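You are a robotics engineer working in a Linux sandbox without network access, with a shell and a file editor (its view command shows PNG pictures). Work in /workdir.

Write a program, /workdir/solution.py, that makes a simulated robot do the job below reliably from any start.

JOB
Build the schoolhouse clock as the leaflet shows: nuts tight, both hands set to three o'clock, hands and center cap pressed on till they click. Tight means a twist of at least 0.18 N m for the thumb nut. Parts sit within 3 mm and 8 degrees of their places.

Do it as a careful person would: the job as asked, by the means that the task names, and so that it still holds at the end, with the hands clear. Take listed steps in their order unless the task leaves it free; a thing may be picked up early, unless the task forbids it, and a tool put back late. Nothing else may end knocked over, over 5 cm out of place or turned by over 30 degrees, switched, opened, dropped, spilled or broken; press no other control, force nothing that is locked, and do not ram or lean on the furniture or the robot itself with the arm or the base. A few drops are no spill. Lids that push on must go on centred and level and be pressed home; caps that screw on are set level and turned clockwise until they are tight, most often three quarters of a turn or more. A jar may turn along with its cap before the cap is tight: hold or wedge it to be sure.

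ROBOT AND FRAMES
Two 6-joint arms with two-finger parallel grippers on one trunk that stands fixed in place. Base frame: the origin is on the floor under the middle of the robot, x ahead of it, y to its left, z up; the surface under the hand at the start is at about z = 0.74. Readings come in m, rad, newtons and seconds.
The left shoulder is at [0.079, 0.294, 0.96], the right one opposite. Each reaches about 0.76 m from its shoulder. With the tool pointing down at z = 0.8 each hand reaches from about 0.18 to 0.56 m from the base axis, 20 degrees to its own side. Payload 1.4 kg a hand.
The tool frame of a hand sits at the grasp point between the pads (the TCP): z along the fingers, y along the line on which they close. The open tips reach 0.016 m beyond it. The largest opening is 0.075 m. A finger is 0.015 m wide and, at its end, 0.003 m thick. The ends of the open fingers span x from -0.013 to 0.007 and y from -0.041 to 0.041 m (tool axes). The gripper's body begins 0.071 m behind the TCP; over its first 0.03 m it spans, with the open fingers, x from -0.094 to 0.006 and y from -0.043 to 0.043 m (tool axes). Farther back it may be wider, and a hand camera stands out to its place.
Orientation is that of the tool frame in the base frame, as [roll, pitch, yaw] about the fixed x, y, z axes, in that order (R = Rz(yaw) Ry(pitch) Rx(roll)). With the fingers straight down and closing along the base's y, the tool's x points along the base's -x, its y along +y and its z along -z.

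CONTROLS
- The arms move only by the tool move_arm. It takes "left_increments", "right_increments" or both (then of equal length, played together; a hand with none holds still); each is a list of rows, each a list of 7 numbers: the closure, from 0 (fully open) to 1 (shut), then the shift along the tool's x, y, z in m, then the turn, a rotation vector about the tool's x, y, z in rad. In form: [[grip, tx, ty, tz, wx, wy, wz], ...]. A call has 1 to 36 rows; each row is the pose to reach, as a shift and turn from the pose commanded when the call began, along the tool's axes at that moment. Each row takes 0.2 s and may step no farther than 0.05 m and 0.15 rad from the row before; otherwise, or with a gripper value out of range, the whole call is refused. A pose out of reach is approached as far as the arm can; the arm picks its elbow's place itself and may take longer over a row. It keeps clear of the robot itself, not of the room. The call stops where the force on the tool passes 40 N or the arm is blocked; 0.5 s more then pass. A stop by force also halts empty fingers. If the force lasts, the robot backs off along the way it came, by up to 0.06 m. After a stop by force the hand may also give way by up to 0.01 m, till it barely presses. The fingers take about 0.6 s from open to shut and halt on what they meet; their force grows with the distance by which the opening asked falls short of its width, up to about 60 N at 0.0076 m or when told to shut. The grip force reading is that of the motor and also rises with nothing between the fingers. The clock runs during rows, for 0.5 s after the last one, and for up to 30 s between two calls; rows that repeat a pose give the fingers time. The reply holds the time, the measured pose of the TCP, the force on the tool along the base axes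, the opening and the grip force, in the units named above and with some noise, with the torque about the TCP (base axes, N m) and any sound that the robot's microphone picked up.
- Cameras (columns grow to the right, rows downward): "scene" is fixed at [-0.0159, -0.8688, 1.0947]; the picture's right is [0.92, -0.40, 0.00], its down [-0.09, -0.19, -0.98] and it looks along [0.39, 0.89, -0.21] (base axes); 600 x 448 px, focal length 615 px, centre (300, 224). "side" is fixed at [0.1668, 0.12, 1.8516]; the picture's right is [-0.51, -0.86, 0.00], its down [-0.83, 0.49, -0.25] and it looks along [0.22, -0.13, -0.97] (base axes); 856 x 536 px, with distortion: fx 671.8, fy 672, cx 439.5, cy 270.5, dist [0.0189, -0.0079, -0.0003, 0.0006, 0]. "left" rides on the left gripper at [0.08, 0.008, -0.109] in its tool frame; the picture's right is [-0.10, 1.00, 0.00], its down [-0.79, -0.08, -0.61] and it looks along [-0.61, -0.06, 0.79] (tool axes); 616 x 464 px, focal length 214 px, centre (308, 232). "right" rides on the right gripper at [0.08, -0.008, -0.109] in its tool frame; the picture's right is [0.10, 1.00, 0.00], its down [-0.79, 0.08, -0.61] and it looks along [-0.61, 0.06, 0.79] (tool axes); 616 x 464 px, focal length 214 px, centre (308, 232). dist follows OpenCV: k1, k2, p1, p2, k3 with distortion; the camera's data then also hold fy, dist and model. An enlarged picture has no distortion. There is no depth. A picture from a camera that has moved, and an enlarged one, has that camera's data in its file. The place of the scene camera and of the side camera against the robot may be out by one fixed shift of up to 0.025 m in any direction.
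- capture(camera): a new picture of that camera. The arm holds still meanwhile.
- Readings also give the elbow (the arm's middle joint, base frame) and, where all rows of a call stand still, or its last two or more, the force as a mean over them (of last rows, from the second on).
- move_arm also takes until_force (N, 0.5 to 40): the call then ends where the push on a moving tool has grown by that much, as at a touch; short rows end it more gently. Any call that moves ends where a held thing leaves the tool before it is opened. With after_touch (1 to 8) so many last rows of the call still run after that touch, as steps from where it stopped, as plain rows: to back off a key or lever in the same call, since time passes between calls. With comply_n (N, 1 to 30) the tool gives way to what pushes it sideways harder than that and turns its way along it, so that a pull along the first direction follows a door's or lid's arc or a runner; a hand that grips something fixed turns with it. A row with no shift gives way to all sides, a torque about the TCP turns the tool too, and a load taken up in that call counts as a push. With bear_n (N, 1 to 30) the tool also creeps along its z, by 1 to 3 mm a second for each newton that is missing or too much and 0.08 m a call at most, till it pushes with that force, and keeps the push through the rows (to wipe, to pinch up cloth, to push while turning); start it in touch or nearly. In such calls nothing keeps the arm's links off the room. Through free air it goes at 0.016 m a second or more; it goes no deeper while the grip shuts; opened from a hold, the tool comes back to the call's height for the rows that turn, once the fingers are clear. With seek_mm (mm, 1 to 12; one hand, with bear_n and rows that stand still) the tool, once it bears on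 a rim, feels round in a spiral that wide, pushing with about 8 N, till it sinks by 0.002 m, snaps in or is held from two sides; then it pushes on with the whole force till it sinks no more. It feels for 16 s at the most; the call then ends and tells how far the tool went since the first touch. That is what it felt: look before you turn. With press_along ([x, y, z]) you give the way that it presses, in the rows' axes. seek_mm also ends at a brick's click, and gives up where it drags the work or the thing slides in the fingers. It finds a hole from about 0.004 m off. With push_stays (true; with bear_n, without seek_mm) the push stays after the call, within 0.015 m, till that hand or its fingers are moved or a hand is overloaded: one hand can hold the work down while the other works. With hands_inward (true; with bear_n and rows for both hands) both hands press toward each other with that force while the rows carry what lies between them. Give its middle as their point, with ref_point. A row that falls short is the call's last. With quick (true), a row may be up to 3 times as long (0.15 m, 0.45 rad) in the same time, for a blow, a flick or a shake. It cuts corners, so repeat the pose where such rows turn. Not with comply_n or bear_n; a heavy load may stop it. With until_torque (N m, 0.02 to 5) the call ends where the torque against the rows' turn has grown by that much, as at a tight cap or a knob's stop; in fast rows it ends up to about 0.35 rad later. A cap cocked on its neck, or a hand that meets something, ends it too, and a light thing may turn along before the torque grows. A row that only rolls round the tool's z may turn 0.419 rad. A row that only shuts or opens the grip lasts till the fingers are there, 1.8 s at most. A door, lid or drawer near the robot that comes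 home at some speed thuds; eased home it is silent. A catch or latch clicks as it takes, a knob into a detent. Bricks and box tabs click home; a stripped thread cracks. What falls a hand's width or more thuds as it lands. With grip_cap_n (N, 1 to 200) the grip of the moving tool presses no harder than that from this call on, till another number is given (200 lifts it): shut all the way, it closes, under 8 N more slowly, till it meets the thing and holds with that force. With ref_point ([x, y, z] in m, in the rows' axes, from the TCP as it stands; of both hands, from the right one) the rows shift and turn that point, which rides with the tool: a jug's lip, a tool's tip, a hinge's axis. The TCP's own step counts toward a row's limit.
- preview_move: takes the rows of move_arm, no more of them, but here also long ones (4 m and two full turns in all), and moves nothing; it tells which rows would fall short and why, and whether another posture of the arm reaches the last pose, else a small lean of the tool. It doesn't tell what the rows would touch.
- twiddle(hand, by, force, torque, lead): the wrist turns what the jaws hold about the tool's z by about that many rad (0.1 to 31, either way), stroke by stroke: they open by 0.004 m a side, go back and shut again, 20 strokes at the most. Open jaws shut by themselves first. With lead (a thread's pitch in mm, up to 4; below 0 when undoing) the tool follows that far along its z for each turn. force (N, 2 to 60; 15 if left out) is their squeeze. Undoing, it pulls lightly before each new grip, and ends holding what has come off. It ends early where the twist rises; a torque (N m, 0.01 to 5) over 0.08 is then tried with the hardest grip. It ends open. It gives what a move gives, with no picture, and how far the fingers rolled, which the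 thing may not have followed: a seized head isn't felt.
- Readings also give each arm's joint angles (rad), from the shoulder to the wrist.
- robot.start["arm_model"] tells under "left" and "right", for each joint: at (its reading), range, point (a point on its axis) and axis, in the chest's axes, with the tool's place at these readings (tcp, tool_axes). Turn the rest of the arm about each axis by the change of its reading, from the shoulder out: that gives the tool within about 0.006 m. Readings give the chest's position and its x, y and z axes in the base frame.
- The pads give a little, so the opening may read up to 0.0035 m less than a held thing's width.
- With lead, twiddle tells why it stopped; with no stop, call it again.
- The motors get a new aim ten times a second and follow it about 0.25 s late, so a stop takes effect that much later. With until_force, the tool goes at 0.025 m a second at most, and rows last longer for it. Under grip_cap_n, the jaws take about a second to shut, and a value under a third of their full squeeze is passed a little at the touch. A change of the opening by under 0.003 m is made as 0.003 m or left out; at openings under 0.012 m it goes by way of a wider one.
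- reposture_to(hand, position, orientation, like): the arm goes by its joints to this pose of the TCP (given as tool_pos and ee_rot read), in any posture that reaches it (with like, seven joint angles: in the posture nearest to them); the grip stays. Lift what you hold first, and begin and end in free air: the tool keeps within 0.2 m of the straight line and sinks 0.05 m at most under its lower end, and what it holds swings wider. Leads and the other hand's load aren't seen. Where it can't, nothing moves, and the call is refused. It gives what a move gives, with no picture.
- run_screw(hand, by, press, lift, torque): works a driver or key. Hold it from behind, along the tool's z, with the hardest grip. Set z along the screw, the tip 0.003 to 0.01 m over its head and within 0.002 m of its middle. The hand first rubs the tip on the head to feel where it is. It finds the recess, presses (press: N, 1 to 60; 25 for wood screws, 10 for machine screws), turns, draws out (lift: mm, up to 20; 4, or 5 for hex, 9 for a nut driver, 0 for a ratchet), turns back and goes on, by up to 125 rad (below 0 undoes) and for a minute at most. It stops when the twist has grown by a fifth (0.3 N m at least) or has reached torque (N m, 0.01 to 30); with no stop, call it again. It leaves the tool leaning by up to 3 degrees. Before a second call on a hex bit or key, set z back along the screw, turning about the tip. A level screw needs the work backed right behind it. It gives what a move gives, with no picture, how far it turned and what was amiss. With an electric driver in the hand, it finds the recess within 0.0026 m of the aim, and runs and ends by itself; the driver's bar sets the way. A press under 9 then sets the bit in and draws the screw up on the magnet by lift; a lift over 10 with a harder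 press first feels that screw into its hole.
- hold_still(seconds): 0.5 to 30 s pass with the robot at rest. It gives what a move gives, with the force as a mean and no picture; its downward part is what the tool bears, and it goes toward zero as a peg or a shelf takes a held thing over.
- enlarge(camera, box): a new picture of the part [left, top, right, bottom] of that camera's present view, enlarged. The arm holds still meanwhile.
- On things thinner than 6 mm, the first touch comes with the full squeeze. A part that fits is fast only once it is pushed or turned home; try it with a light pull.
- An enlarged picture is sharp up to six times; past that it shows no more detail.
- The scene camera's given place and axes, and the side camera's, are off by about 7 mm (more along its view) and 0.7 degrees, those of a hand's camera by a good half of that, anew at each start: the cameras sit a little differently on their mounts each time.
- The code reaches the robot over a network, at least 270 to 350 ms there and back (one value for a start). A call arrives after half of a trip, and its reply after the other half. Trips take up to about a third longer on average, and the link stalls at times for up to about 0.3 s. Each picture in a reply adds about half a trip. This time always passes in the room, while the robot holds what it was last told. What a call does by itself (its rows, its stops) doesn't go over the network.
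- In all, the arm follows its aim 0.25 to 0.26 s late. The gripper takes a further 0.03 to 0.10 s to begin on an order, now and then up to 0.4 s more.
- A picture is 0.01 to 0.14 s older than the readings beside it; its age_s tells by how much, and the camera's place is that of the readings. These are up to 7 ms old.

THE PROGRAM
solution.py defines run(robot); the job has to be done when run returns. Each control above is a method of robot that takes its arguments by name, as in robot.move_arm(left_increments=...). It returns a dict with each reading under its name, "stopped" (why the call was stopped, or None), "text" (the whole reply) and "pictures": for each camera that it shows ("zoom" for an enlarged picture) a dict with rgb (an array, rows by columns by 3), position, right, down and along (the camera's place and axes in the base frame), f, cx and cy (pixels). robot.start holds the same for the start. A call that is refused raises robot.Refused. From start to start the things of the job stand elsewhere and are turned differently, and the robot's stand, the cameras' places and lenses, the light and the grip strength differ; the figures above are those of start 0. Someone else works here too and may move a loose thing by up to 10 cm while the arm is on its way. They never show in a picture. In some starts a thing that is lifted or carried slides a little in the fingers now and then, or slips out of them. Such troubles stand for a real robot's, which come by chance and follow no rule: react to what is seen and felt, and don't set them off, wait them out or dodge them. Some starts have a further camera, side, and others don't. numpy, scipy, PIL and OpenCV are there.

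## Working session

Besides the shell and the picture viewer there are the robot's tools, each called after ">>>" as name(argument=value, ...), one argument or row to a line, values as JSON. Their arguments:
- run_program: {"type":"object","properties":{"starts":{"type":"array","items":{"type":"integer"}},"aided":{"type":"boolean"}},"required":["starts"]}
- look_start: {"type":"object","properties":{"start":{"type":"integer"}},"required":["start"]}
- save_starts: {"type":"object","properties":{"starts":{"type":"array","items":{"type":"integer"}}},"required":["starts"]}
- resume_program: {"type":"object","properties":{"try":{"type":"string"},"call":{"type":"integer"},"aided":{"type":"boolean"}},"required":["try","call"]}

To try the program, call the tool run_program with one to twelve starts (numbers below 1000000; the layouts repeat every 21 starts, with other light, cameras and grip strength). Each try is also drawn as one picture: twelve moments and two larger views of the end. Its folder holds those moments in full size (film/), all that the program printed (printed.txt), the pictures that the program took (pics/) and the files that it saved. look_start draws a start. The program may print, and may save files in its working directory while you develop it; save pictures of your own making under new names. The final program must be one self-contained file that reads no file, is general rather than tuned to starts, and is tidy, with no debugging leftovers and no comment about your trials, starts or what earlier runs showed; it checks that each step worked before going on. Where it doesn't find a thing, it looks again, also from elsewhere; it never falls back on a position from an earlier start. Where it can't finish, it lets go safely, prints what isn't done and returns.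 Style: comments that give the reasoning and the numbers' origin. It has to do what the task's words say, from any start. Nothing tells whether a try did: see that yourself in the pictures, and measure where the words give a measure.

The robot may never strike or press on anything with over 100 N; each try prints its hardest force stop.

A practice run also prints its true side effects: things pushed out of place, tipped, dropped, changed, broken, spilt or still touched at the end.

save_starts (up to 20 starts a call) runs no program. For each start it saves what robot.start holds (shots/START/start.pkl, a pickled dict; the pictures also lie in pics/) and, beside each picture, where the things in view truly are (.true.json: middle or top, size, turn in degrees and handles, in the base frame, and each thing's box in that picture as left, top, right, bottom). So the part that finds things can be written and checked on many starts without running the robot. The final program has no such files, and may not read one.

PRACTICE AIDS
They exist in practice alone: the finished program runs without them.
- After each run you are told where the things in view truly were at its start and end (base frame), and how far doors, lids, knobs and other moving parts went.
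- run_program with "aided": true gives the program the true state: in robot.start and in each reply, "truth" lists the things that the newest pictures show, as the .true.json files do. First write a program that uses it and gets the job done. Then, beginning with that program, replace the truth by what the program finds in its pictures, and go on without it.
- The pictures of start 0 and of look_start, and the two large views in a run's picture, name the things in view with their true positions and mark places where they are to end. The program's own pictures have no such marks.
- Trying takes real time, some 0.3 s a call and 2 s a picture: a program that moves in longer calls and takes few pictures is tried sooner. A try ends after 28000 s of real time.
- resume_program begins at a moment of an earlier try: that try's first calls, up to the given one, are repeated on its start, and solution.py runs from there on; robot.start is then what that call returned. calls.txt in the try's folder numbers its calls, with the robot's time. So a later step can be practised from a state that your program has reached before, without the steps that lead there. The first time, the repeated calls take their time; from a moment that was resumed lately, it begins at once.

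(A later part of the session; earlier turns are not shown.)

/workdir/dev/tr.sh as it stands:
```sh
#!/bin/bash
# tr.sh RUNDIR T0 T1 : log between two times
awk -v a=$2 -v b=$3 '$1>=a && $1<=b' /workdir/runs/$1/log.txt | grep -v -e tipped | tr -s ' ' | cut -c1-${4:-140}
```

>>> run_program(
  starts=[64,66,72,63,68,70,74,75,77,83,81,85],
)

```text
start 64: the program crashed; ended at 490 s after 297 calls; force stops 0; side effects: none; picture: runs/043_start64/film.png
truly, at the start (base frame, m): clock back middle [0.587, 0.066, 0.77], turned -93.0 degrees; minute gear middle [0.355, 0.152, 0.763], turned -99.0 degrees; double gear middle [0.646, 0.291, 0.747], turned 170.0 degrees; hour gear middle [0.587, -0.139, 0.755], turned 84.0 degrees; clock dial middle [0.512, 0.334, 0.746], turned 0.0 degrees; thumb nut middle [0.38, -0.151, 0.745], turned -90.0 degrees; thumb nut middle [0.507, -0.097, 0.745], turned 68.0 degrees; thumb nut middle [0.435, 0.158, 0.745], turned -145.0 degrees; short hour hand middle [0.369, 0.075, 0.744], turned -65.0 degrees; long minute hand middle [0.378, 0.249, 0.744], turned 132.0 degrees; center cap middle [0.423, 0.053, 0.745], turned -152.0 degrees; blue bead middle [0.415, -0.216, 0.748], turned -90.0 degrees; yellow bead middle [0.481, -0.216, 0.748], turned -90.0 degrees; yellow bead middle [0.415, -0.282, 0.748], turned -90.0 degrees; blue bead middle [0.481, -0.282, 0.748], turned -90.0 degrees; red bead middle [0.547, -0.216, 0.748], turned -90.0 degrees
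truly, at the end (base frame, m): clock back middle [0.424, -0.071, 0.77], turned -121.0 degrees; minute gear middle [0.406, -0.06, 0.771], turned 105.0 degrees; double gear middle [0.39, -0.087, 0.755], turned 68.0 degrees; hour gear middle [0.406, -0.06, 0.77], turned 147.0 degrees; clock dial middle [0.423, -0.071, 0.77], turned -121.0 degrees; thumb nut middle [0.354, -0.305, 0.745], turned -120.0 degrees; thumb nut middle [0.34, -0.209, 0.745], turned 143.0 degrees; thumb nut middle [0.435, 0.158, 0.745], turned -145.0 degrees; short hour hand middle [0.399, -0.07, 0.782], turned -121.0 degrees; long minute hand middle [0.378, 0.249, 0.744], turned 132.0 degrees; center cap middle [0.334, 0.056, 0.745], turned 148.0 degrees; blue bead middle [0.415, -0.216, 0.748], turned -90.0 degrees; yellow bead middle [0.481, -0.216, 0.748], turned -90.0 degrees; red bead middle [0.547, -0.216, 0.748], turned -90.0 degrees; yellow bead middle [0.415, -0.282, 0.748], turned -90.0 degrees; blue bead middle [0.481, -0.282, 0.748], turned -90.0 degrees
Traceback (most recent call last):
  File "solution.py", line 2362, in run
    job.build()
    ~~~~~~~~~^^
  File "solution.py", line 2336, in build
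    self.assemble()  #dev
    ~~~~~~~~~~~~~^^
  File "solution.py", line 2342, in assemble
    self.attempt(self.fit, part)
    ~~~~~~~~~~~~^^^^^^^^^^^^^^^^
  File "solution.py", line 2300, in attempt
    return step(*arguments)
  File "solution.py", line 2319, in fit
    self.fit_part(part)
    ~~~~~~~~~~~~~^^^^^^
  File "solution.py", line 2093, in fit_part
    self.tamp(arm, part)
    ~~~~~~~~~^^^^^^^^^^^
  File "solution.py", line 2102, in tamp
    T, snaps = pose(tool_axes(yaw_of(arm.tool @ DOWN)), rim), arm.snaps
                                     ~~~~~~~~~^~~~~~
ValueError: matmul: Input operand 1 has a mismatch in its core dimension 0, with gufunc signature (n?,k),(k,m?)->(n?,m?) (size 3 is different from 4)

start 66: the program crashed; ended at 420 s after 271 calls; force stops 0; side effects: none; picture: runs/043_start66/film.png
truly, at the start (base frame, m): clock back middle [0.445, 0.134, 0.77], turned 0.0 degrees; minute gear middle [0.61, 0.045, 0.763], turned -128.0 degrees; double gear middle [0.557, -0.025, 0.747], turned 71.0 degrees; hour gear middle [0.537, -0.128, 0.755], turned -82.0 degrees; clock dial middle [0.591, 0.338, 0.746], turned -98.0 degrees; thumb nut middle [0.579, 0.106, 0.745], turned -43.0 degrees; thumb nut middle [0.453, -0.031, 0.745], turned -159.0 degrees; thumb nut middle [0.432, -0.105, 0.745], turned 120.0 degrees; short hour hand middle [0.665, -0.118, 0.744], turned -131.0 degrees; long minute hand middle [0.376, 0.344, 0.744], turned -29.0 degrees; center cap middle [0.582, 0.21, 0.745], turned 62.0 degrees; top bar middle [0.4, -0.5, 0.748], turned -90.0 degrees; red bead middle [0.415, -0.348, 0.748], turned -90.0 degrees; yellow bead middle [0.415, -0.282, 0.748], turned -90.0 degrees; middle beam middle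 [0.465, -0.5, 0.746], turned -90.0 degrees; green bead middle [0.481, -0.348, 0.748], turned -90.0 degrees
truly, at the end (base frame, m): clock back middle [0.414, 0.111, 0.77], turned -59.0 degrees; minute gear middle [0.395, 0.1, 0.771], turned -131.0 degrees; double gear middle [0.412, 0.073, 0.755], turned 157.0 degrees; hour gear middle [0.395, 0.1, 0.77], turned 11.0 degrees; clock dial middle [0.412, 0.111, 0.77], turned -59.0 degrees; thumb nut middle [0.579, 0.106, 0.745], turned -43.0 degrees; thumb nut middle [0.453, -0.031, 0.745], turned -159.0 degrees; thumb nut middle [0.432, -0.105, 0.745], turned 120.0 degrees; short hour hand middle [0.402, 0.09, 0.782], turned -59.0 degrees; long minute hand middle [0.376, 0.344, 0.744], turned -29.0 degrees; center cap middle [0.582, 0.21, 0.745], turned 62.0 degrees; yellow bead middle [0.415, -0.282, 0.748], turned -90.0 degrees; red bead middle [0.415, -0.348, 0.748], turned -90.0 degrees; blue bead middle [0.415, -0.216, 0.748], turned -90.0 degrees; yellow bead middle [0.481, -0.216, 0.748], turned -90.0 degrees; blue bead middle [0.481, -0.282, 0.748], turned -90.0 degrees
trouble: 217 moved meanwhile: hour gear
Traceback (most recent call last):
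  File "solution.py", line 2362, in run
    job.build()
    ~~~~~~~~~^^
  File "solution.py", line 2336, in build
    self.assemble()  #dev
    ~~~~~~~~~~~~~^^
  File "solution.py", line 2342, in assemble
    self.attempt(self.fit, part)
    ~~~~~~~~~~~~^^^^^^^^^^^^^^^^
  File "solution.py", line 2300, in attempt
    return step(*arguments)
  File "solution.py", line 2319, in fit
    self.fit_part(part)
    ~~~~~~~~~~~~~^^^^^^
  File "solution.py", line 2093, in fit_part
    self.tamp(arm, part)
    ~~~~~~~~~^^^^^^^^^^^
  File "solution.py", line 2102, in tamp
    T, snaps = pose(tool_axes(yaw_of(arm.tool @ DOWN)), rim), arm.snaps
                                     ~~~~~~~~~^~~~~~
ValueError: matmul: Input operand 1 has a mismatch in its core dimension 0, with gufunc signature (n?,k),(k,m?)->(n?,m?) (size 3 is different from 4)

start 72: the program crashed; ended at 401 s after 257 calls; force stops 0; side effects: none; picture: runs/043_start72/film.png
truly, at the start (base frame, m): clock back middle [0.353, 0.117, 0.77], turned 86.0 degrees; minute gear middle [0.475, -0.014, 0.763], turned -121.0 degrees; double gear middle [0.581, 0.095, 0.747], turned 78.0 degrees; hour gear middle [0.378, -0.125, 0.755], turned -176.0 degrees; clock dial middle [0.501, 0.335, 0.746], turned -74.0 degrees; thumb nut middle [0.477, -0.092, 0.745], turned -38.0 degrees; thumb nut middle [0.513, 0.068, 0.745], turned -1.0 degrees; thumb nut middle [0.297, -0.065, 0.745], turned 179.0 degrees; short hour hand middle [0.389, -0.026, 0.744], turned 90.0 degrees; long minute hand middle [0.3, 0.367, 0.744], turned 114.0 degrees; center cap middle [0.647, -0.156, 0.745], turned 45.0 degrees; top bar middle [0.3, -0.5, 0.748], turned -90.0 degrees; red bead middle [0.315, -0.348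, 0.748], turned -90.0 degrees; middle beam middle [0.365, -0.5, 0.746], turned -90.0 degrees; green bead middle [0.381, -0.348, 0.748], turned -90.0 degrees; yellow bead middle [0.315, -0.282, 0.748], turned -90.0 degrees
truly, at the end (base frame, m): clock back middle [0.334, 0.104, 0.77], turned 157.0 degrees; minute gear middle [0.342, 0.123, 0.771], turned -144.0 degrees; double gear middle [0.313, 0.136, 0.755], turned 77.0 degrees; hour gear middle [0.342, 0.124, 0.77], turned 97.0 degrees; clock dial middle [0.335, 0.105, 0.77], turned 157.0 degrees; thumb nut middle [0.477, -0.092, 0.745], turned -38.0 degrees; thumb nut middle [0.513, 0.068, 0.745], turned -1.0 degrees; thumb nut middle [0.297, -0.065, 0.745], turned 179.0 degrees; short hour hand middle [0.329, 0.129, 0.782], turned 157.0 degrees; long minute hand middle [0.3, 0.367, 0.744], turned 114.0 degrees; center cap middle [0.647, -0.156, 0.745], turned 45.0 degrees; yellow bead middle [0.315, -0.282, 0.748], turned -90.0 degrees; red bead middle [0.315, -0.348, 0.748], turned -90.0 degrees; blue bead middle [0.315, -0.216, 0.748], turned -90.0 degrees; blue bead middle [0.381, -0.282, 0.748], turned -90.0 degrees; green bead middle [0.381, -0.348, 0.748], turned -90.0 degrees
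trouble: 222 moved meanwhile: hour gear
Traceback (most recent call last):
  File "solution.py", line 2362, in run
    job.build()
    ~~~~~~~~~^^
  File "solution.py", line 2336, in build
    self.assemble()  #dev
    ~~~~~~~~~~~~~^^
  File "solution.py", line 2342, in assemble
    self.attempt(self.fit, part)
    ~~~~~~~~~~~~^^^^^^^^^^^^^^^^
  File "solution.py", line 2300, in attempt
    return step(*arguments)
  File "solution.py", line 2319, in fit
    self.fit_part(part)
    ~~~~~~~~~~~~~^^^^^^
  File "solution.py", line 2093, in fit_part
    self.tamp(arm, part)
    ~~~~~~~~~^^^^^^^^^^^
  File "solution.py", line 2102, in tamp
    T, snaps = pose(tool_axes(yaw_of(arm.tool @ DOWN)), rim), arm.snaps
                                     ~~~~~~~~~^~~~~~
ValueError: matmul: Input operand 1 has a mismatch in its core dimension 0, with gufunc signature (n?,k),(k,m?)->(n?,m?) (size 3 is different from 4)

start 63: the program crashed; ended at 517 s after 332 calls; force stops 0; side effects: none; picture: runs/043_start63/film.png
truly, at the start (base frame, m): clock back middle [0.471, 0.122, 0.77], turned -89.0 degrees; minute gear middle [0.479, -0.022, 0.763], turned 158.0 degrees; double gear middle [0.303, 0.034, 0.747], turned 21.0 degrees; hour gear middle [0.619, 0.174, 0.755], turned -10.0 degrees; clock dial middle [0.543, 0.323, 0.746], turned 75.0 degrees; thumb nut middle [0.309, -0.167, 0.745], turned 38.0 degrees; thumb nut middle [0.389, 0.0, 0.745], turned -154.0 degrees; thumb nut middle [0.555, 0.002, 0.745], turned -5.0 degrees; short hour hand middle [0.539, -0.092, 0.744], turned -137.0 degrees; long minute hand middle [0.316, 0.137, 0.744], turned 111.0 degrees; center cap middle [0.363, -0.1, 0.745], turned 81.0 degrees; blue bead middle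 [0.365, -0.216, 0.748], turned -90.0 degrees; yellow bead middle [0.431, -0.216, 0.748], turned -90.0 degrees; yellow bead middle [0.365, -0.282, 0.748], turned -90.0 degrees; blue bead middle [0.431, -0.282, 0.748], turned -90.0 degrees; red bead middle [0.497, -0.216, 0.748], turned -90.0 degrees
truly, at the end (base frame, m): clock back middle [0.383, 0.031, 0.77], turned -83.0 degrees; minute gear middle [0.362, 0.028, 0.771], turned -23.0 degrees; double gear middle [0.366, -0.004, 0.755], turned -79.0 degrees; hour gear middle [0.362, 0.028, 0.77], turned -50.0 degrees; clock dial middle [0.381, 0.031, 0.77], turned -83.0 degrees; thumb nut middle [0.309, -0.167, 0.745], turned 38.0 degrees; thumb nut middle [0.332, 0.249, 0.745], turned -107.0 degrees; thumb nut middle [0.555, 0.002, 0.745], turned -5.0 degrees; short hour hand middle [0.361, 0.015, 0.782], turned -92.0 degrees; long minute hand middle [0.308, 0.322, 0.744], turned -84.0 degrees; center cap middle [0.363, -0.1, 0.745], turned 81.0 degrees; blue bead middle [0.365, -0.216, 0.748], turned -90.0 degrees; yellow bead middle [0.431, -0.216, 0.748], turned -90.0 degrees; red bead middle [0.497, -0.216, 0.748], turned -90.0 degrees; yellow bead middle [0.365, -0.282, 0.748], turned -90.0 degrees; blue bead middle [0.431, -0.282, 0.748], turned -90.0 degrees
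trouble: 134 the nut is not where it was
Traceback (most recent call last):
  File "solution.py", line 2362, in run
    job.build()
    ~~~~~~~~~^^
  File "solution.py", line 2336, in build
    self.assemble()  #dev
    ~~~~~~~~~~~~~^^
  File "solution.py", line 2342, in assemble
    self.attempt(self.fit, part)
    ~~~~~~~~~~~~^^^^^^^^^^^^^^^^
  File "solution.py", line 2300, in attempt
    return step(*arguments)
  File "solution.py", line 2319, in fit
    self.fit_part(part)
    ~~~~~~~~~~~~~^^^^^^
  File "solution.py", line 2093, in fit_part
    self.tamp(arm, part)
    ~~~~~~~~~^^^^^^^^^^^
  File "solution.py", line 2102, in tamp
    T, snaps = pose(tool_axes(yaw_of(arm.tool @ DOWN)), rim), arm.snaps
                                     ~~~~~~~~~^~~~~~
ValueError: matmul: Input operand 1 has a mismatch in its core dimension 0, with gufunc signature (n?,k),(k,m?)->(n?,m?) (size 3 is different from 4)

start 68: the program crashed; ended at 523 s after 310 calls; force stops 0; side effects: none; picture: runs/043_start68/film.png
truly, at the start (base frame, m): clock back middle [0.496, -0.114, 0.77], turned -135.0 degrees; minute gear middle [0.345, -0.042, 0.763], turned 151.0 degrees; double gear middle [0.435, -0.241, 0.747], turned 24.0 degrees; hour gear middle [0.418, 0.053, 0.755], turned 48.0 degrees; clock dial middle [0.658, 0.007, 0.746], turned 137.0 degrees; thumb nut middle [0.453, -0.372, 0.745], turned 106.0 degrees; thumb nut middle [0.407, -0.023, 0.745], turned 130.0 degrees; thumb nut middle [0.536, -0.253, 0.745], turned -157.0 degrees; short hour hand middle [0.283, -0.091, 0.744], turned 15.0 degrees; long minute hand middle [0.493, 0.113, 0.744], turned -122.0 degrees; center cap middle [0.37, -0.32, 0.745], turned 28.0 degrees; red bead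 middle [0.269, -0.363, 0.748], turned -135.0 degrees; yellow bead middle [0.223, -0.316, 0.748], turned -135.0 degrees; blue bead middle [0.176, -0.269, 0.748], turned -135.0 degrees; red bead middle [0.223, -0.409, 0.748], turned -135.0 degrees; blue bead middle [0.176, -0.363, 0.748], turned -135.0 degrees
truly, at the end (base frame, m): clock back middle [0.348, -0.106, 0.77], turned 151.0 degrees; minute gear middle [0.358, -0.088, 0.771], turned 126.0 degrees; double gear middle [0.33, -0.073, 0.755], turned 146.0 degrees; hour gear middle [0.358, -0.089, 0.77], turned 62.0 degrees; clock dial middle [0.348, -0.105, 0.77], turned 151.0 degrees; thumb nut middle [0.453, -0.372, 0.745], turned 106.0 degrees; thumb nut middle [0.376, 0.025, 0.745], turned 131.0 degrees; thumb nut middle [0.536, -0.253, 0.745], turned -157.0 degrees; short hour hand middle [0.346, -0.083, 0.782], turned 151.0 degrees; long minute hand middle [0.493, 0.113, 0.744], turned -122.0 degrees; center cap middle [0.37, -0.32, 0.745], turned 28.0 degrees; blue bead middle [0.176, -0.269, 0.748], turned -135.0 degrees; yellow bead middle [0.223, -0.316, 0.748], turned -135.0 degrees; red bead middle [0.269, -0.363, 0.748], turned -135.0 degrees; yellow bead middle [0.129, -0.316, 0.748], turned -135.0 degrees; blue bead middle [0.176, -0.363, 0.748], turned -135.0 degrees
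trouble: 160 moved meanwhile: nut, nut
Traceback (most recent call last):
  File "solution.py", line 2362, in run
    job.build()
    ~~~~~~~~~^^
  File "solution.py", line 2336, in build
    self.assemble()  #dev
    ~~~~~~~~~~~~~^^
  File "solution.py", line 2342, in assemble
    self.attempt(self.fit, part)
    ~~~~~~~~~~~~^^^^^^^^^^^^^^^^
  File "solution.py", line 2300, in attempt
    return step(*arguments)
  File "solution.py", line 2319, in fit
    self.fit_part(part)
    ~~~~~~~~~~~~~^^^^^^
  File "solution.py", line 2093, in fit_part
    self.tamp(arm, part)
    ~~~~~~~~~^^^^^^^^^^^
  File "solution.py", line 2102, in tamp
    T, snaps = pose(tool_axes(yaw_of(arm.tool @ DOWN)), rim), arm.snaps
                                     ~~~~~~~~~^~~~~~
ValueError: matmul: Input operand 1 has a mismatch in its core dimension 0, with gufunc signature (n?,k),(k,m?)->(n?,m?) (size 3 is different from 4)

start 70: the program crashed; ended at 487 s after 302 calls; force stops 0; side effects: none; picture: runs/043_start70/film.png
truly, at the start (base frame, m): clock back middle [0.561, -0.078, 0.77], turned 34.0 degrees; minute gear middle [0.385, 0.041, 0.763], turned 28.0 degrees; double gear middle [0.498, -0.396, 0.747], turned -150.0 degrees; hour gear middle [0.533, -0.261, 0.755], turned -154.0 degrees; clock dial middle [0.721, 0.076, 0.746], turned -140.0 degrees; thumb nut middle [0.358, -0.154, 0.745], turned 107.0 degrees; thumb nut middle [0.324, -0.077, 0.745], turned -169.0 degrees; thumb nut middle [0.467, -0.172, 0.745], turned -65.0 degrees; short hour hand middle [0.417, -0.21, 0.744], turned 46.0 degrees; long minute hand middle [0.578, 0.158, 0.744], turned -170.0 degrees; center cap middle [0.462, 0.086, 0.745], turned 29.0 degrees; yellow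 bead middle [0.293, -0.245, 0.748], turned -135.0 degrees; red bead middle [0.34, -0.292, 0.748], turned -135.0 degrees; blue bead middle [0.247, -0.199, 0.748], turned -135.0 degrees; blue bead middle [0.247, -0.292, 0.748], turned -135.0 degrees; red bead middle [0.293, -0.339, 0.748], turned -135.0 degrees
truly, at the end (base frame, m): clock back middle [0.324, -0.08, 0.77], turned 104.0 degrees; minute gear middle [0.344, -0.075, 0.771], turned 121.0 degrees; double gear middle [0.337, -0.044, 0.755], turned -22.0 degrees; hour gear middle [0.344, -0.075, 0.77], turned -116.0 degrees; clock dial middle [0.325, -0.079, 0.77], turned 104.0 degrees; thumb nut middle [0.445, -0.282, 0.745], turned 77.0 degrees; thumb nut middle [0.361, -0.364, 0.745], turned 127.0 degrees; thumb nut middle [0.467, -0.172, 0.745], turned -65.0 degrees; short hour hand middle [0.341, -0.063, 0.782], turned 104.0 degrees; long minute hand middle [0.574, 0.16, 0.744], turned -179.0 degrees; center cap middle [0.462, 0.086, 0.745], turned 29.0 degrees; blue bead middle [0.247, -0.199, 0.748], turned -135.0 degrees; yellow bead middle [0.293, -0.245, 0.748], turned -135.0 degrees; red bead middle [0.34, -0.292, 0.748], turned -135.0 degrees; yellow bead middle [0.2, -0.245, 0.748], turned -135.0 degrees; blue bead middle [0.247, -0.292, 0.748], turned -135.0 degrees
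Traceback (most recent call last):
  File "solution.py", line 2362, in run
    job.build()
    ~~~~~~~~~^^
  File "solution.py", line 2336, in build
    self.assemble()  #dev
    ~~~~~~~~~~~~~^^
  File "solution.py", line 2342, in assemble
    self.attempt(self.fit, part)
    ~~~~~~~~~~~~^^^^^^^^^^^^^^^^
  File "solution.py", line 2300, in attempt
    return step(*arguments)
  File "solution.py", line 2319, in fit
    self.fit_part(part)
    ~~~~~~~~~~~~~^^^^^^
  File "solution.py", line 2093, in fit_part
    self.tamp(arm, part)
    ~~~~~~~~~^^^^^^^^^^^
  File "solution.py", line 2102, in tamp
    T, snaps = pose(tool_axes(yaw_of(arm.tool @ DOWN)), rim), arm.snaps
                                     ~~~~~~~~~^~~~~~
ValueError: matmul: Input operand 1 has a mismatch in its core dimension 0, with gufunc signature (n?,k),(k,m?)->(n?,m?) (size 3 is different from 4)

start 74: the program crashed; ended at 471 s after 290 calls; force stops 0; side effects: none; picture: runs/043_start74/film.png
truly, at the start (base frame, m): clock back middle [0.481, 0.128, 0.77], turned -89.0 degrees; minute gear middle [0.629, 0.147, 0.763], turned -14.0 degrees; double gear middle [0.321, 0.067, 0.747], turned -120.0 degrees; hour gear middle [0.523, -0.116, 0.755], turned 3.0 degrees; clock dial middle [0.458, 0.314, 0.746], turned -93.0 degrees; thumb nut middle [0.347, 0.137, 0.745], turned 110.0 degrees; thumb nut middle [0.579, -0.028, 0.745], turned 37.0 degrees; thumb nut middle [0.334, 0.188, 0.745], turned -60.0 degrees; short hour hand middle [0.626, -0.136, 0.744], turned -30.0 degrees; long minute hand middle [0.305, 0.254, 0.744], turned -79.0 degrees; center cap middle [0.328, -0.015, 0.745], turned -68.0 degrees; top bar middle [0.35, -0.5, 0.748], turned -90.0 degrees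; red bead middle [0.365, -0.348, 0.748], turned -90.0 degrees; middle beam middle [0.415, -0.5, 0.746], turned -90.0 degrees; yellow bead middle [0.365, -0.282, 0.748], turned -90.0 degrees; green bead middle [0.431, -0.348, 0.748], turned -90.0 degrees
truly, at the end (base frame, m): clock back middle [0.379, -0.066, 0.77], turned -99.0 degrees; minute gear middle [0.358, -0.062, 0.771], turned -55.0 degrees; double gear middle [0.353, -0.094, 0.755], turned -90.0 degrees; hour gear middle [0.358, -0.062, 0.77], turned 156.0 degrees; clock dial middle [0.378, -0.066, 0.77], turned -100.0 degrees; thumb nut middle [0.347, 0.137, 0.745], turned 110.0 degrees; thumb nut middle [0.579, -0.028, 0.745], turned 37.0 degrees; thumb nut middle [0.334, 0.188, 0.745], turned -60.0 degrees; short hour hand middle [0.356, -0.074, 0.782], turned -100.0 degrees; long minute hand middle [0.305, 0.254, 0.744], turned -79.0 degrees; center cap middle [0.284, -0.271, 0.745], turned -114.0 degrees; blue bead middle [0.365, -0.216, 0.748], turned -90.0 degrees; yellow bead middle [0.431, -0.216, 0.748], turned -90.0 degrees; red bead middle [0.497, -0.216, 0.748], turned -90.0 degrees; yellow bead middle [0.365, -0.282, 0.748], turned -90.0 degrees; blue bead middle [0.431, -0.282, 0.748], turned -90.0 degrees
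Traceback (most recent call last):
  File "solution.py", line 2362, in run
    job.build()
    ~~~~~~~~~^^
  File "solution.py", line 2336, in build
    self.assemble()  #dev
    ~~~~~~~~~~~~~^^
  File "solution.py", line 2342, in assemble
    self.attempt(self.fit, part)
    ~~~~~~~~~~~~^^^^^^^^^^^^^^^^
  File "solution.py", line 2300, in attempt
    return step(*arguments)
  File "solution.py", line 2319, in fit
    self.fit_part(part)
    ~~~~~~~~~~~~~^^^^^^
  File "solution.py", line 2093, in fit_part
    self.tamp(arm, part)
    ~~~~~~~~~^^^^^^^^^^^
  File "solution.py", line 2102, in tamp
    T, snaps = pose(tool_axes(yaw_of(arm.tool @ DOWN)), rim), arm.snaps
                                     ~~~~~~~~~^~~~~~
ValueError: matmul: Input operand 1 has a mismatch in its core dimension 0, with gufunc signature (n?,k),(k,m?)->(n?,m?) (size 3 is different from 4)

start 75: the program crashed; ended at 437 s after 296 calls; force stops 0; side effects: none; picture: runs/043_start75/film.png
truly, at the start (base frame, m): clock back middle [0.46, 0.066, 0.77], turned 85.0 degrees; minute gear middle [0.31, 0.107, 0.763], turned 84.0 degrees; double gear middle [0.26, 0.011, 0.747], turned 131.0 degrees; hour gear middle [0.527, -0.179, 0.755], turned -43.0 degrees; clock dial middle [0.403, 0.308, 0.746], turned 20.0 degrees; thumb nut middle [0.342, -0.076, 0.745], turned 39.0 degrees; thumb nut middle [0.564, -0.07, 0.745], turned 64.0 degrees; thumb nut middle [0.377, -0.19, 0.745], turned 69.0 degrees; short hour hand middle [0.284, -0.204, 0.744], turned 65.0 degrees; long minute hand middle [0.244, 0.332, 0.744], turned 4.0 degrees; center cap middle [0.507, -0.267, 0.745], turned 36.0 degrees; blue bead middle [0.315, -0.266, 0.748], turned -90.0 degrees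; yellow bead middle [0.381, -0.266, 0.748], turned -90.0 degrees; yellow bead middle [0.315, -0.332, 0.748], turned -90.0 degrees; red bead middle [0.447, -0.266, 0.748], turned -90.0 degrees; blue bead middle [0.381, -0.332, 0.748], turned -90.0 degrees
truly, at the end (base frame, m): clock back middle [0.38, 0.07, 0.77], turned 72.0 degrees; minute gear middle [0.4, 0.063, 0.771], turned 78.0 degrees; double gear middle [0.41, 0.094, 0.755], turned -135.0 degrees; hour gear middle [0.399, 0.063, 0.77], turned -12.0 degrees; clock dial middle [0.381, 0.07, 0.77], turned 72.0 degrees; thumb nut middle [0.342, -0.076, 0.745], turned 39.0 degrees; thumb nut middle [0.564, -0.07, 0.745], turned 64.0 degrees; thumb nut middle [0.377, -0.19, 0.745], turned 69.0 degrees; short hour hand middle [0.405, 0.075, 0.782], turned 62.0 degrees; long minute hand middle [0.244, 0.332, 0.744], turned 4.0 degrees; center cap middle [0.507, -0.267, 0.745], turned 36.0 degrees; yellow bead middle [0.315, -0.332, 0.748], turned -90.0 degrees; blue bead middle [0.315, -0.266, 0.748], turned -90.0 degrees; red bead middle [0.315, -0.398, 0.748], turned -90.0 degrees; blue bead middle [0.381, -0.332, 0.748], turned -90.0 degrees; yellow bead middle [0.381, -0.266, 0.748], turned -90.0 degrees
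trouble: 302 the left arm was stopped: stopped in row 5 (left hand): the held thing left the tool; the commanded pose is now the measured one
Traceback (most recent call last):
  File "solution.py", line 2362, in run
    job.build()
    ~~~~~~~~~^^
  File "solution.py", line 2336, in build
    self.assemble()  #dev
    ~~~~~~~~~~~~~^^
  File "solution.py", line 2342, in assemble
    self.attempt(self.fit, part)
    ~~~~~~~~~~~~^^^^^^^^^^^^^^^^
  File "solution.py", line 2300, in attempt
    return step(*arguments)
  File "solution.py", line 2319, in fit
    self.fit_part(part)
    ~~~~~~~~~~~~~^^^^^^
  File "solution.py", line 2093, in fit_part
    self.tamp(arm, part)
    ~~~~~~~~~^^^^^^^^^^^
  File "solution.py", line 2102, in tamp
    T, snaps = pose(tool_axes(yaw_of(arm.tool @ DOWN)), rim), arm.snaps
                                     ~~~~~~~~~^~~~~~
ValueError: matmul: Input operand 1 has a mismatch in its core dimension 0, with gufunc signature (n?,k),(k,m?)->(n?,m?) (size 3 is different from 4)

start 77: the program crashed; ended at 421 s after 255 calls; force stops 0; side effects: none; picture: runs/043_start77/film.png
truly, at the start (base frame, m): clock back middle [0.483, 0.055, 0.77], turned -89.0 degrees; minute gear middle [0.281, 0.19, 0.763], turned 178.0 degrees; double gear middle [0.335, 0.063, 0.747], turned -150.0 degrees; hour gear middle [0.319, -0.135, 0.755], turned 89.0 degrees; clock dial middle [0.514, 0.244, 0.746], turned -92.0 degrees; thumb nut middle [0.41, -0.097, 0.745], turned 136.0 degrees; thumb nut middle [0.493, -0.099, 0.745], turned 49.0 degrees; thumb nut middle [0.596, -0.064, 0.745], turned 0.0 degrees; short hour hand middle [0.56, -0.12, 0.744], turned -34.0 degrees; long minute hand middle [0.343, 0.221, 0.744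], turned 93.0 degrees; center cap middle [0.578, -0.2, 0.745], turned -7.0 degrees; top bar middle [0.35, -0.55, 0.748], turned -90.0 degrees; red bead middle [0.365, -0.398, 0.748], turned -90.0 degrees; yellow bead middle [0.365, -0.332, 0.748], turned -90.0 degrees; middle beam middle [0.415, -0.55, 0.746], turned -90.0 degrees; green bead middle [0.431, -0.398, 0.748], turned -90.0 degrees
truly, at the end (base frame, m): clock back middle [0.387, 0.043, 0.77], turned -74.0 degrees; minute gear middle [0.366, 0.038, 0.771], turned 163.0 degrees; double gear middle [0.375, 0.007, 0.755], turned -142.0 degrees; hour gear middle [0.366, 0.038, 0.77], turned 159.0 degrees; clock dial middle [0.385, 0.043, 0.77], turned -74.0 degrees; thumb nut middle [0.41, -0.097, 0.745], turned 136.0 degrees; thumb nut middle [0.493, -0.099, 0.745], turned 49.0 degrees; thumb nut middle [0.596, -0.064, 0.745], turned 0.0 degrees; short hour hand middle [0.371, 0.026, 0.782], turned -65.0 degrees; long minute hand middle [0.343, 0.221, 0.744], turned 93.0 degrees; center cap middle [0.578, -0.2, 0.745], turned -7.0 degrees; blue bead middle [0.365, -0.266, 0.748], turned -90.0 degrees; yellow bead middle [0.431, -0.266, 0.748], turned -90.0 degrees; red bead middle [0.497, -0.266, 0.748], turned -90.0 degrees; leaflet middle [0.747, 0.049, 0.873], turned -84.0 degrees; yellow bead middle [0.365, -0.332, 0.748], turned -90.0 degrees
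trouble: 356 moved meanwhile: hour hand
Traceback (most recent call last):
  File "solution.py", line 2362, in run
    job.build()
    ~~~~~~~~~^^
  File "solution.py", line 2336, in build
    self.assemble()  #dev
    ~~~~~~~~~~~~~^^
  File "solution.py", line 2342, in assemble
    self.attempt(self.fit, part)
    ~~~~~~~~~~~~^^^^^^^^^^^^^^^^
  File "solution.py", line 2300, in attempt
    return step(*arguments)
  File "solution.py", line 2319, in fit
    self.fit_part(part)
    ~~~~~~~~~~~~~^^^^^^
  File "solution.py", line 2093, in fit_part
    self.tamp(arm, part)
    ~~~~~~~~~^^^^^^^^^^^
  File "solution.py", line 2102, in tamp
    T, snaps = pose(tool_axes(yaw_of(arm.tool @ DOWN)), rim), arm.snaps
                                     ~~~~~~~~~^~~~~~
ValueError: matmul: Input operand 1 has a mismatch in its core dimension 0, with gufunc signature (n?,k),(k,m?)->(n?,m?) (size 3 is different from 4)

start 83: the program crashed; ended at 398 s after 272 calls; force stops 0; side effects: none; picture: runs/043_start83/film.png
truly, at the start (base frame, m): clock back middle [0.442, 0.126, 0.77], turned -98.0 degrees; minute gear middle [0.272, 0.136, 0.763], turned 65.0 degrees; double gear middle [0.622, -0.259, 0.747], turned -163.0 degrees; hour gear middle [0.305, -0.022, 0.755], turned -166.0 degrees; clock dial middle [0.502, 0.333, 0.746], turned -96.0 degrees; thumb nut middle [0.489, -0.034, 0.745], turned 86.0 degrees; thumb nut middle [0.28, -0.111, 0.745], turned -160.0 degrees; thumb nut middle [0.285, 0.186, 0.745], turned -51.0 degrees; short hour hand middle [0.425, -0.125, 0.744], turned 92.0 degrees; long minute hand middle [0.314, 0.348, 0.744], turned 137.0 degrees; center cap middle [0.557, -0.003, 0.745], turned -158.0 degrees; blue bead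 middle [0.365, -0.216, 0.748], turned -90.0 degrees; yellow bead middle [0.431, -0.216, 0.748], turned -90.0 degrees; yellow bead middle [0.365, -0.282, 0.748], turned -90.0 degrees; blue bead middle [0.431, -0.282, 0.748], turned -90.0 degrees; red bead middle [0.497, -0.216, 0.748], turned -90.0 degrees
truly, at the end (base frame, m): clock back middle [0.421, 0.091, 0.77], turned -109.0 degrees; minute gear middle [0.401, 0.098, 0.771], turned 47.0 degrees; double gear middle [0.39, 0.067, 0.755], turned -101.0 degrees; hour gear middle [0.401, 0.098, 0.77], turned 169.0 degrees; clock dial middle [0.42, 0.091, 0.77], turned -109.0 degrees; thumb nut middle [0.489, -0.034, 0.745], turned 86.0 degrees; thumb nut middle [0.28, -0.111, 0.745], turned -160.0 degrees; thumb nut middle [0.285, 0.186, 0.745], turned -51.0 degrees; short hour hand middle [0.395, 0.087, 0.782], turned -119.0 degrees; long minute hand middle [0.314, 0.348, 0.744], turned 137.0 degrees; center cap middle [0.557, -0.003, 0.745], turned -158.0 degrees; yellow bead middle [0.365, -0.282, 0.748], turned -90.0 degrees; red bead middle [0.365, -0.348, 0.748], turned -90.0 degrees; blue bead middle [0.365, -0.216, 0.748], turned -90.0 degrees; blue bead middle [0.431, -0.282, 0.748], turned -90.0 degrees; yellow bead middle [0.431, -0.216, 0.748], turned -90.0 degrees
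Traceback (most recent call last):
  File "solution.py", line 2362, in run
    job.build()
    ~~~~~~~~~^^
  File "solution.py", line 2336, in build
    self.assemble()  #dev
    ~~~~~~~~~~~~~^^
  File "solution.py", line 2342, in assemble
    self.attempt(self.fit, part)
    ~~~~~~~~~~~~^^^^^^^^^^^^^^^^
  File "solution.py", line 2300, in attempt
    return step(*arguments)
  File "solution.py", line 2319, in fit
    self.fit_part(part)
    ~~~~~~~~~~~~~^^^^^^
  File "solution.py", line 2093, in fit_part
    self.tamp(arm, part)
    ~~~~~~~~~^^^^^^^^^^^
  File "solution.py", line 2102, in tamp
    T, snaps = pose(tool_axes(yaw_of(arm.tool @ DOWN)), rim), arm.snaps
                                     ~~~~~~~~~^~~~~~
ValueError: matmul: Input operand 1 has a mismatch in its core dimension 0, with gufunc signature (n?,k),(k,m?)->(n?,m?) (size 3 is different from 4)

start 81: the program crashed; ended at 499 s after 318 calls; force stops 0; side effects: none; picture: runs/043_start81/film.png
truly, at the start (base frame, m): clock back middle [0.531, 0.02, 0.77], turned -90.0 degrees; minute gear middle [0.713, -0.245, 0.763], turned 126.0 degrees; double gear middle [0.582, -0.19, 0.747], turned -169.0 degrees; hour gear middle [0.494, -0.152, 0.755], turned 152.0 degrees; clock dial middle [0.545, 0.232, 0.746], turned 100.0 degrees; thumb nut middle [0.496, -0.267, 0.745], turned -114.0 degrees; thumb nut middle [0.375, -0.258, 0.745], turned -12.0 degrees; thumb nut middle [0.408, 0.046, 0.745], turned 99.0 degrees; short hour hand middle [0.658, 0.021, 0.744], turned 91.0 degrees; long minute hand middle [0.354, -0.014, 0.744], turned -19.0 degrees; center cap middle [0.396, 0.114, 0.745], turned -164.0 degrees; red bead middle [0.415, -0.448, 0.748], turned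 -90.0 degrees; yellow bead middle [0.415, -0.382, 0.748], turned -90.0 degrees; blue bead middle [0.415, -0.316, 0.748], turned -90.0 degrees; top bar middle [0.4, -0.6, 0.748], turned -90.0 degrees; green bead middle [0.481, -0.448, 0.748], turned -90.0 degrees
truly, at the end (base frame, m): clock back middle [0.413, -0.024, 0.77], turned -49.0 degrees; minute gear middle [0.397, -0.038, 0.771], turned 173.0 degrees; double gear middle [0.418, -0.062, 0.755], turned 142.0 degrees; hour gear middle [0.397, -0.038, 0.77], turned -119.0 degrees; clock dial middle [0.411, -0.024, 0.77], turned -49.0 degrees; thumb nut middle [0.496, -0.267, 0.745], turned -114.0 degrees; thumb nut middle [0.375, -0.258, 0.745], turned -12.0 degrees; thumb nut middle [0.359, -0.339, 0.745], turned 84.0 degrees; short hour hand middle [0.407, -0.046, 0.782], turned -39.0 degrees; long minute hand middle [0.46, -0.224, 0.744], turned -79.0 degrees; center cap middle [0.396, 0.114, 0.745], turned -164.0 degrees; blue bead middle [0.415, -0.316, 0.748], turned -90.0 degrees; yellow bead middle [0.481, -0.316, 0.748], turned -90.0 degrees; red bead middle [0.547, -0.316, 0.748], turned -90.0 degrees; yellow bead middle [0.415, -0.382, 0.748], turned -90.0 degrees; blue bead middle [0.481, -0.382, 0.748], turned -90.0 degrees
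trouble: 256 moved meanwhile: double gear
Traceback (most recent call last):
  File "solution.py", line 2362, in run
    job.build()
    ~~~~~~~~~^^
  File "solution.py", line 2336, in build
    self.assemble()  #dev
    ~~~~~~~~~~~~~^^
  File "solution.py", line 2342, in assemble
    self.attempt(self.fit, part)
    ~~~~~~~~~~~~^^^^^^^^^^^^^^^^
  File "solution.py", line 2300, in attempt
    return step(*arguments)
  File "solution.py", line 2319, in fit
    self.fit_part(part)
    ~~~~~~~~~~~~~^^^^^^
  File "solution.py", line 2093, in fit_part
    self.tamp(arm, part)
    ~~~~~~~~~^^^^^^^^^^^
  File "solution.py", line 2102, in tamp
    T, snaps = pose(tool_axes(yaw_of(arm.tool @ DOWN)), rim), arm.snaps
                                     ~~~~~~~~~^~~~~~
ValueError: matmul: Input operand 1 has a mismatch in its core dimension 0, with gufunc signature (n?,k),(k,m?)->(n?,m?) (size 3 is different from 4)

start 85: the program crashed; ended at 466 s after 294 calls; force stops 0; side effects: none; picture: runs/043_start85/film.png
truly, at the start (base frame, m): clock back middle [0.587, 0.066, 0.77], turned -93.0 degrees; minute gear middle [0.355, 0.152, 0.763], turned -99.0 degrees; double gear middle [0.646, 0.291, 0.747], turned 170.0 degrees; hour gear middle [0.587, -0.139, 0.755], turned 84.0 degrees; clock dial middle [0.512, 0.334, 0.746], turned 0.0 degrees; thumb nut middle [0.38, -0.151, 0.745], turned -90.0 degrees; thumb nut middle [0.507, -0.097, 0.745], turned 68.0 degrees; thumb nut middle [0.435, 0.158, 0.745], turned -145.0 degrees; short hour hand middle [0.369, 0.075, 0.744], turned -65.0 degrees; long minute hand middle [0.378, 0.249, 0.744], turned 132.0 degrees; center cap middle [0.423, 0.053, 0.745], turned -152.0 degrees; red bead middle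 [0.415, -0.348, 0.748], turned -90.0 degrees; top bar middle [0.4, -0.5, 0.748], turned -90.0 degrees; yellow bead middle [0.415, -0.282, 0.748], turned -90.0 degrees; middle beam middle [0.465, -0.5, 0.746], turned -90.0 degrees; green bead middle [0.481, -0.348, 0.748], turned -90.0 degrees
truly, at the end (base frame, m): clock back middle [0.415, -0.071, 0.77], turned -134.0 degrees; minute gear middle [0.4, -0.057, 0.771], turned 118.0 degrees; double gear middle [0.378, -0.079, 0.755], turned 46.0 degrees; hour gear middle [0.4, -0.057, 0.77], turned 123.0 degrees; clock dial middle [0.413, -0.07, 0.77], turned -134.0 degrees; thumb nut middle [0.355, -0.293, 0.745], turned -120.0 degrees; thumb nut middle [0.352, -0.222, 0.745], turned 144.0 degrees; thumb nut middle [0.435, 0.158, 0.745], turned -145.0 degrees; short hour hand middle [0.393, -0.067, 0.782], turned -125.0 degrees; long minute hand middle [0.378, 0.249, 0.744], turned 132.0 degrees; center cap middle [0.323, 0.056, 0.745], turned -167.0 degrees; blue bead middle [0.415, -0.216, 0.748], turned -90.0 degrees; yellow bead middle [0.481, -0.216, 0.748], turned -90.0 degrees; red bead middle [0.547, -0.216, 0.748], turned -90.0 degrees; yellow bead middle [0.415, -0.282, 0.748], turned -90.0 degrees; blue bead middle [0.481, -0.282, 0.748], turned -90.0 degrees
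Traceback (most recent call last):
  File "solution.py", line 2362, in run
    job.build()
    ~~~~~~~~~^^
  File "solution.py", line 2336, in build
    self.assemble()  #dev
    ~~~~~~~~~~~~~^^
  File "solution.py", line 2342, in assemble
    self.attempt(self.fit, part)
    ~~~~~~~~~~~~^^^^^^^^^^^^^^^^
  File "solution.py", line 2300, in attempt
    return step(*arguments)
  File "solution.py", line 2319, in fit
    self.fit_part(part)
    ~~~~~~~~~~~~~^^^^^^
  File "solution.py", line 2093, in fit_part
    self.tamp(arm, part)
    ~~~~~~~~~^^^^^^^^^^^
  File "solution.py", line 2102, in tamp
    T, snaps = pose(tool_axes(yaw_of(arm.tool @ DOWN)), rim), arm.snaps
                                     ~~~~~~~~~^~~~~~
ValueError: matmul: Input operand 1 has a mismatch in its core dimension 0, with gufunc signature (n?,k),(k,m?)->(n?,m?) (size 3 is different from 4)
```

```bash
cd /workdir; dev/tr.sh 043_start75 280 345 150 | head -50; python3 --version; python3 -c "import pyflakes" ; python3 -c "import coverage"
```

```text
 280.2 go left 3 2 [392.9 67.91 829.69 -43.35 174.67 0.14]
 285.1 clock 0.953 [392.41 65.16 740.95 -0.06 -0.11 72.38]
 286.9 clock 0.937 [392.66 65.5 741.26 -0.06 -0.12 72.39]
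 286.9 PICK dial left 5.5 0
 286.9 go left 3 2 [401.13 296.27 792. 37.42 176.07 0. ]
 292.4 locate dial 0.894 [399.46 294.79 740.72 0.22 -0.12 20.85] moved [-1.66 -1.48 0.72]
 294.8 locate dial 0.9 [399.28 294.46 741.49 0.27 -0.15 20.86] moved [-0.18 -0.33 0.76]
 297.1 close in [-1.24 0. 0.35]
 298.8 grip dial 47.6
 300.3 load dial 0.918 0.842 47.6 change [ 0.42 -0.27 0.2 0.08 -0.03 -0.21] in tool [-1.72 0.1 22.14]
 300.3 go left 3 1.97 [ 391.05 64.63 838.4 43.01 -174.7 0.16]
 302.5 TROUBLE the left arm was stopped: stopped in row 5 (left hand): the held thing left the tool; the commanded pose is now the measured one
 306.7 go left 1 16.6 [ 220. 300. 1000. 0. 180. 0.]
 310.7 go left 1 16.9 [274.59 153.19 980. 48.29 156.12 -7.3 ]
 314.2 spot dial 0.662 0.845 [401.43 294.45 738.87 -0.19 -0.04 21.71]
 314.2 PLAN dial pick 0.000699 seat 0.0115 direct 0.116 staged inf
 314.2 go left 1 2 [392.57 65.48 829.46 -86.37 157.79 -0.07]
 320.7 clock 0.943 [393.5 67.56 740.98 -0.05 -0.17 72.67]
 322.4 clock 0.938 [392.88 66.24 741.51 0. -0.17 72.47]
 322.4 PICK dial left 6.02 0
 322.4 go left 1 0.0119 [ 401.43 294.45 792. 10.54 -179.69 -0. ]
 326.5 locate dial 0.902 [400.25 295.01 741.23 0.34 -0.33 21.73] moved [-1.18 0.56 1.23]
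 328.7 locate dial 0.915 [400.01 294.97 741.23 0.34 -0.34 21.75] moved [-0.24 -0.04 -0. ]
 331.0 close in [-1.04 -0.63 0.41]
 332.8 grip dial 47.6
 334.2 load dial 0.918 0.578 47.6 change [-0.84 0.36 0.29 0.2 -0.11 -0.2 ] in tool [-0.36 0.13 22.12]
 334.2 go left 3 1.91 [ 392.64 65.89 838.63 86.57 -157.6 0.49]
 339.8 load dial 0.921 0.935 47.6 change [ 0.12 -0.02 -0.1 0.09 -0.06 -0.04] in tool [-0.48 0.14 22.22]
 343.1 at [0.82 0.51] 61.1 0.00319 push 0 [2.0, -1.9, -0.2] 
 344.7 at [ 0.41 -0.43] 48.4 0.00124 push 0 [1.5, -0.8, 0.0] 
Python 3.13.15Traceback (most recent call last):
  File "<string>", line 1, in <module>
    import pyflakes
ModuleNotFoundError: No module named 'pyflakes'
Traceback (most recent call last):
  File "<string>", line 1, in <module>
    import coverage
ModuleNotFoundError: No module named 'coverage'
```

```bash
cd /workdir && for s in 64 66 85; do echo == $s; awk '/PICK hour gear/{f=1} /PICK dial|DRAG dial/{f=0} f' runs/043_start$s/log.txt | grep -E "   at|CAUGHT|TROUBLE|FITTED" | cut -c1-100 | head -24; done; python3 dev/st1.py 043 | grep -v load
```

```text
== 64
 347.8    at [ 0.15 -0.24] 60.6 0 push 0 [0.7, 0.7, -0.1] 
 351.5    at [ 2.61 -1.88] 50.7 0 push 2 [0.9, 0.9, 1.7] 
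 353.0    at [ 2.37 -1.64] 46.4 0 push 2 [0.2, 0.0, 1.7] 
 353.0 CAUGHT hour gear 1 [ 2.61 -1.88] in tool [2.42 1.88]
 354.7    at [2.26 0.28] 41.1 0 push 0 [-2.1, -0.2, 1.3] 
 355.9    at [ 1.44 -0.95] 41.8 0 push 0 [0.5, 0.5, 1.1] 
 357.4    at [ 1.86 -0.41] 40.8 0 push 2 [-0.3, 0.7, 2.9] 
 359.1    at [ 0.5  -0.31] 33.2 0 push 0 [1.4, 1.0, 3.3] 
 360.8    at [ 0.57 -0.45] 32.4 0 push 0 [-2.4, -1.6, 4.6] 
 362.1    at [ 0.17 -0.77] 35.1 0 push 0 [1.2, -0.2, -0.1] 
 363.6    at [ 0.95 -0.73] 32.7 0 push 2.3 [-0.5, -0.7, 1.4] 
 365.3    at [-0.02 -0.49] 32.3 0 push 0 [-1.0, -0.2, 4.1] 
 366.6    at [ 0.61 -1.06] 33.3 0 push 0 [1.7, 0.0, -0.5] 
 368.3    at [ 1.46 -0.9 ] 32.1 0 push 2.6 [-0.3, -0.3, 2.6] 
 370.2    at [ 0.61 -0.95] 31.8 0 push 0 [-2.7, -2.2, 7.0] 
 371.4    at [ 1.31 -0.88] 33 0 push 0 [-2.4, -1.9, -0.5] 
 373.4    at [ 3.66 -2.72] 23.4 0 push 2.9 [1.0, 0.7, 0.5] 
 375.4    at [-2.44  2.2 ] 22.7 0 push 0 [0.7, -0.2, 3.6] 
 376.9    at [ 2.75 -0.75] 14.8 0 push 3.2 [-2.4, -1.4, 1.7] 
 381.9 FITTED hour gear 0 0.682 [-0.37 -0.03  0.04  0.03 -0.07  0.52]
== 66
 217.3 TROUBLE moved meanwhile: hour gear
 250.6    at [ 0.91 -0.72] 61.6 0 push 0 [-2.7, -2.7, 0.5] 
 254.2    at [-1.46 -1.82] 47.3 0 push 2 [4.2, 3.5, -0.7] 
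 254.2 CAUGHT hour gear 1 [-1.46 -1.82] in tool [-0.87  2.13]
 255.9    at [-2.76 -0.39] 40.7 0 push 0 [3.2, 2.6, 4.3] 
 257.2    at [-0.95  0.07] 42 0 push 0 [-2.9, -2.7, -0.3] 
 258.6    at [-0.03 -0.5 ] 39.7 0 push 2 [-3.4, -3.1, 2.0] 
 260.3    at [-0.02  0.2 ] 23.8 0 push 0 [3.1, 3.1, 0.4] 
 261.9    at [-0.66  0.48] 23.4 0 push 0 [1.5, 1.5, 2.3] 
 263.2    at [-1.01  0.53] 27.1 0 push 0 [-0.2, -0.4, 0.4] 
 264.6    at [ 0.12 -0.44] 19.2 0 push 2.3 [-2.3, -1.6, -0.1] 
 266.1    at [-1.85  0.87] 14.7 0 push 2.6 [0.3, 1.8, 4.3] 
 271.1 FITTED hour gear 0 0.729 [ 0.57  0.67 -0.23 -0.02 -0.07 -2.93]
== 85
 321.2    at [-0.11  0.43] 61.7 0 push 0 [-0.7, -1.0, -0.4] 
 322.8    at [-0.67  0.11] 60.3 0 push 0 [-0.7, 0.3, 0.2] 
 326.3    at [ 3.58 -0.94] 48.6 0 push 2 [0.4, -0.7, 0.0] 
 327.8    at [ 3.38 -1.03] 46.1 0 push 2 [-1.6, -1.9, 2.0] 
 327.8 CAUGHT hour gear 1 [ 3.58 -0.94] in tool [3.32 0.94]
 329.4    at [1.1  0.27] 39.9 0 push 0 [-2.4, -2.6, 2.6] 
 330.6    at [ 1.4  -0.56] 42.2 0 push 0 [-1.3, -1.4, -1.2] 
 332.0    at [ 1.96 -1.19] 39.5 0 push 2 [-2.2, -1.0, 2.1] 
 333.8    at [ 1.02 -0.68] 38.9 0 push 0 [-3.3, -1.8, 5.9] 
 335.0    at [ 1.36 -0.67] 40.8 0 push 0 [-2.1, -1.8, 0.5] 
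 336.4    at [ 1.64 -0.36] 39.2 0 push 2.3 [-2.6, -1.1, 2.3] 
 338.1    at [ 0.61 -0.73] 39.1 0 push 0 [-1.4, -2.2, 6.5] 
 339.4    at [ 1.24 -1.24] 40 0 push 0 [1.3, 0.7, -0.2] 
 341.0    at [ 1.93 -1.  ] 39.2 0 push 2.6 [-1.6, -1.8, 2.1] 
 342.8    at [ 1.91 -2.06] 26.9 0 push 0 [-1.3, -1.4, -0.6] 
 344.5    at [ 0.62 -1.04] 23.9 0 push 0 [-1.1, -2.1, 2.0] 
 345.7    at [ 0.73 -0.61] 25.7 0 push 0 [-0.7, 1.6, -1.2] 
 347.5    at [ 2.2  -0.72] 24.4 0 push 2.9 [-2.3, -1.3, 3.7] 
 349.6    at [0.38 0.14] 22.2 0 push 0 [0.9, -0.7, 2.7] 
 351.0    at [1.96 0.96] 18.7 0 push 3.2 [-1.0, -0.6, 2.7] 
 352.7    at [-2.53  2.59] 18.3 0 push 3.5 [0.4, -0.3, 5.4] 
 354.1    at [-1.48  0.81] 14.7 0 push 3.8 [0.0, -0.2, 2.6] 
 358.7 FITTED hour gear 0 0.7 [ 0.48 -0.47  0.   -0.02 -0.08  0.24]
minute gear blocked [-4.4 -2.5] 
   caught [-14.   -9.1  -9.1  -5.8  -6.5  -6.8 -12.5  -7.7  -7.5 -11.3  -8.7 -13.1] 
   taps [1, 1, 1, 1, 1, 1, 1, 1, 1, 1, 1, 1]
double gear blocked [ 0.4 -5.3  0.3 -3.7  0.5] 
   caught [ -8.3  -8.3 -10.9  -6.6  -7.6  -8.7  -8.4  -8.4  -7.4  -6.4 -10.2  -8.6] 
   taps [1, 4, 1, 1, 1, 1, 1, 1, 2, 1, 1, 2]
hour gear blocked [4.6 2.6 2.5] 
   caught [ 1.   0.3  1.2  0.2  2.1  1.7  1.8  2.  -1.   1.9  0.3  0. ] 
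   taps [1, 1, 1, 1, 1, 1, 2, 1, 1, 1, 1, 1]
dial blocked [-2.6] 
   caught [ -8.8  -9.   -7.7 -10.   -8.6  -7.9  -9.9  -9.   -8.2  -8.4  -8.5  -9.2] 
   taps [1, 1, 1, 2, 1, 1, 1, 1, 1, 1, 1, 1]
hour hand blocked [-4.1  0.  -0.4  0.2 -0.5 -0.3  0.3 -0.2] 
   caught [-6.3 -4.6 -5.3 -4.6 -5.8 -6.5 -6.  -6.4 -6.7 -6.7 -6.1 -6.1] 
   taps [1, 1, 6, 3, 1, 1, 10, 4, 2, 1, 2, 2]
minute hand blocked [] 
   caught [] 
   taps []
cap blocked [] 
   caught [] 
   taps []
nut blocked [] 
   caught [] 
   taps []
```

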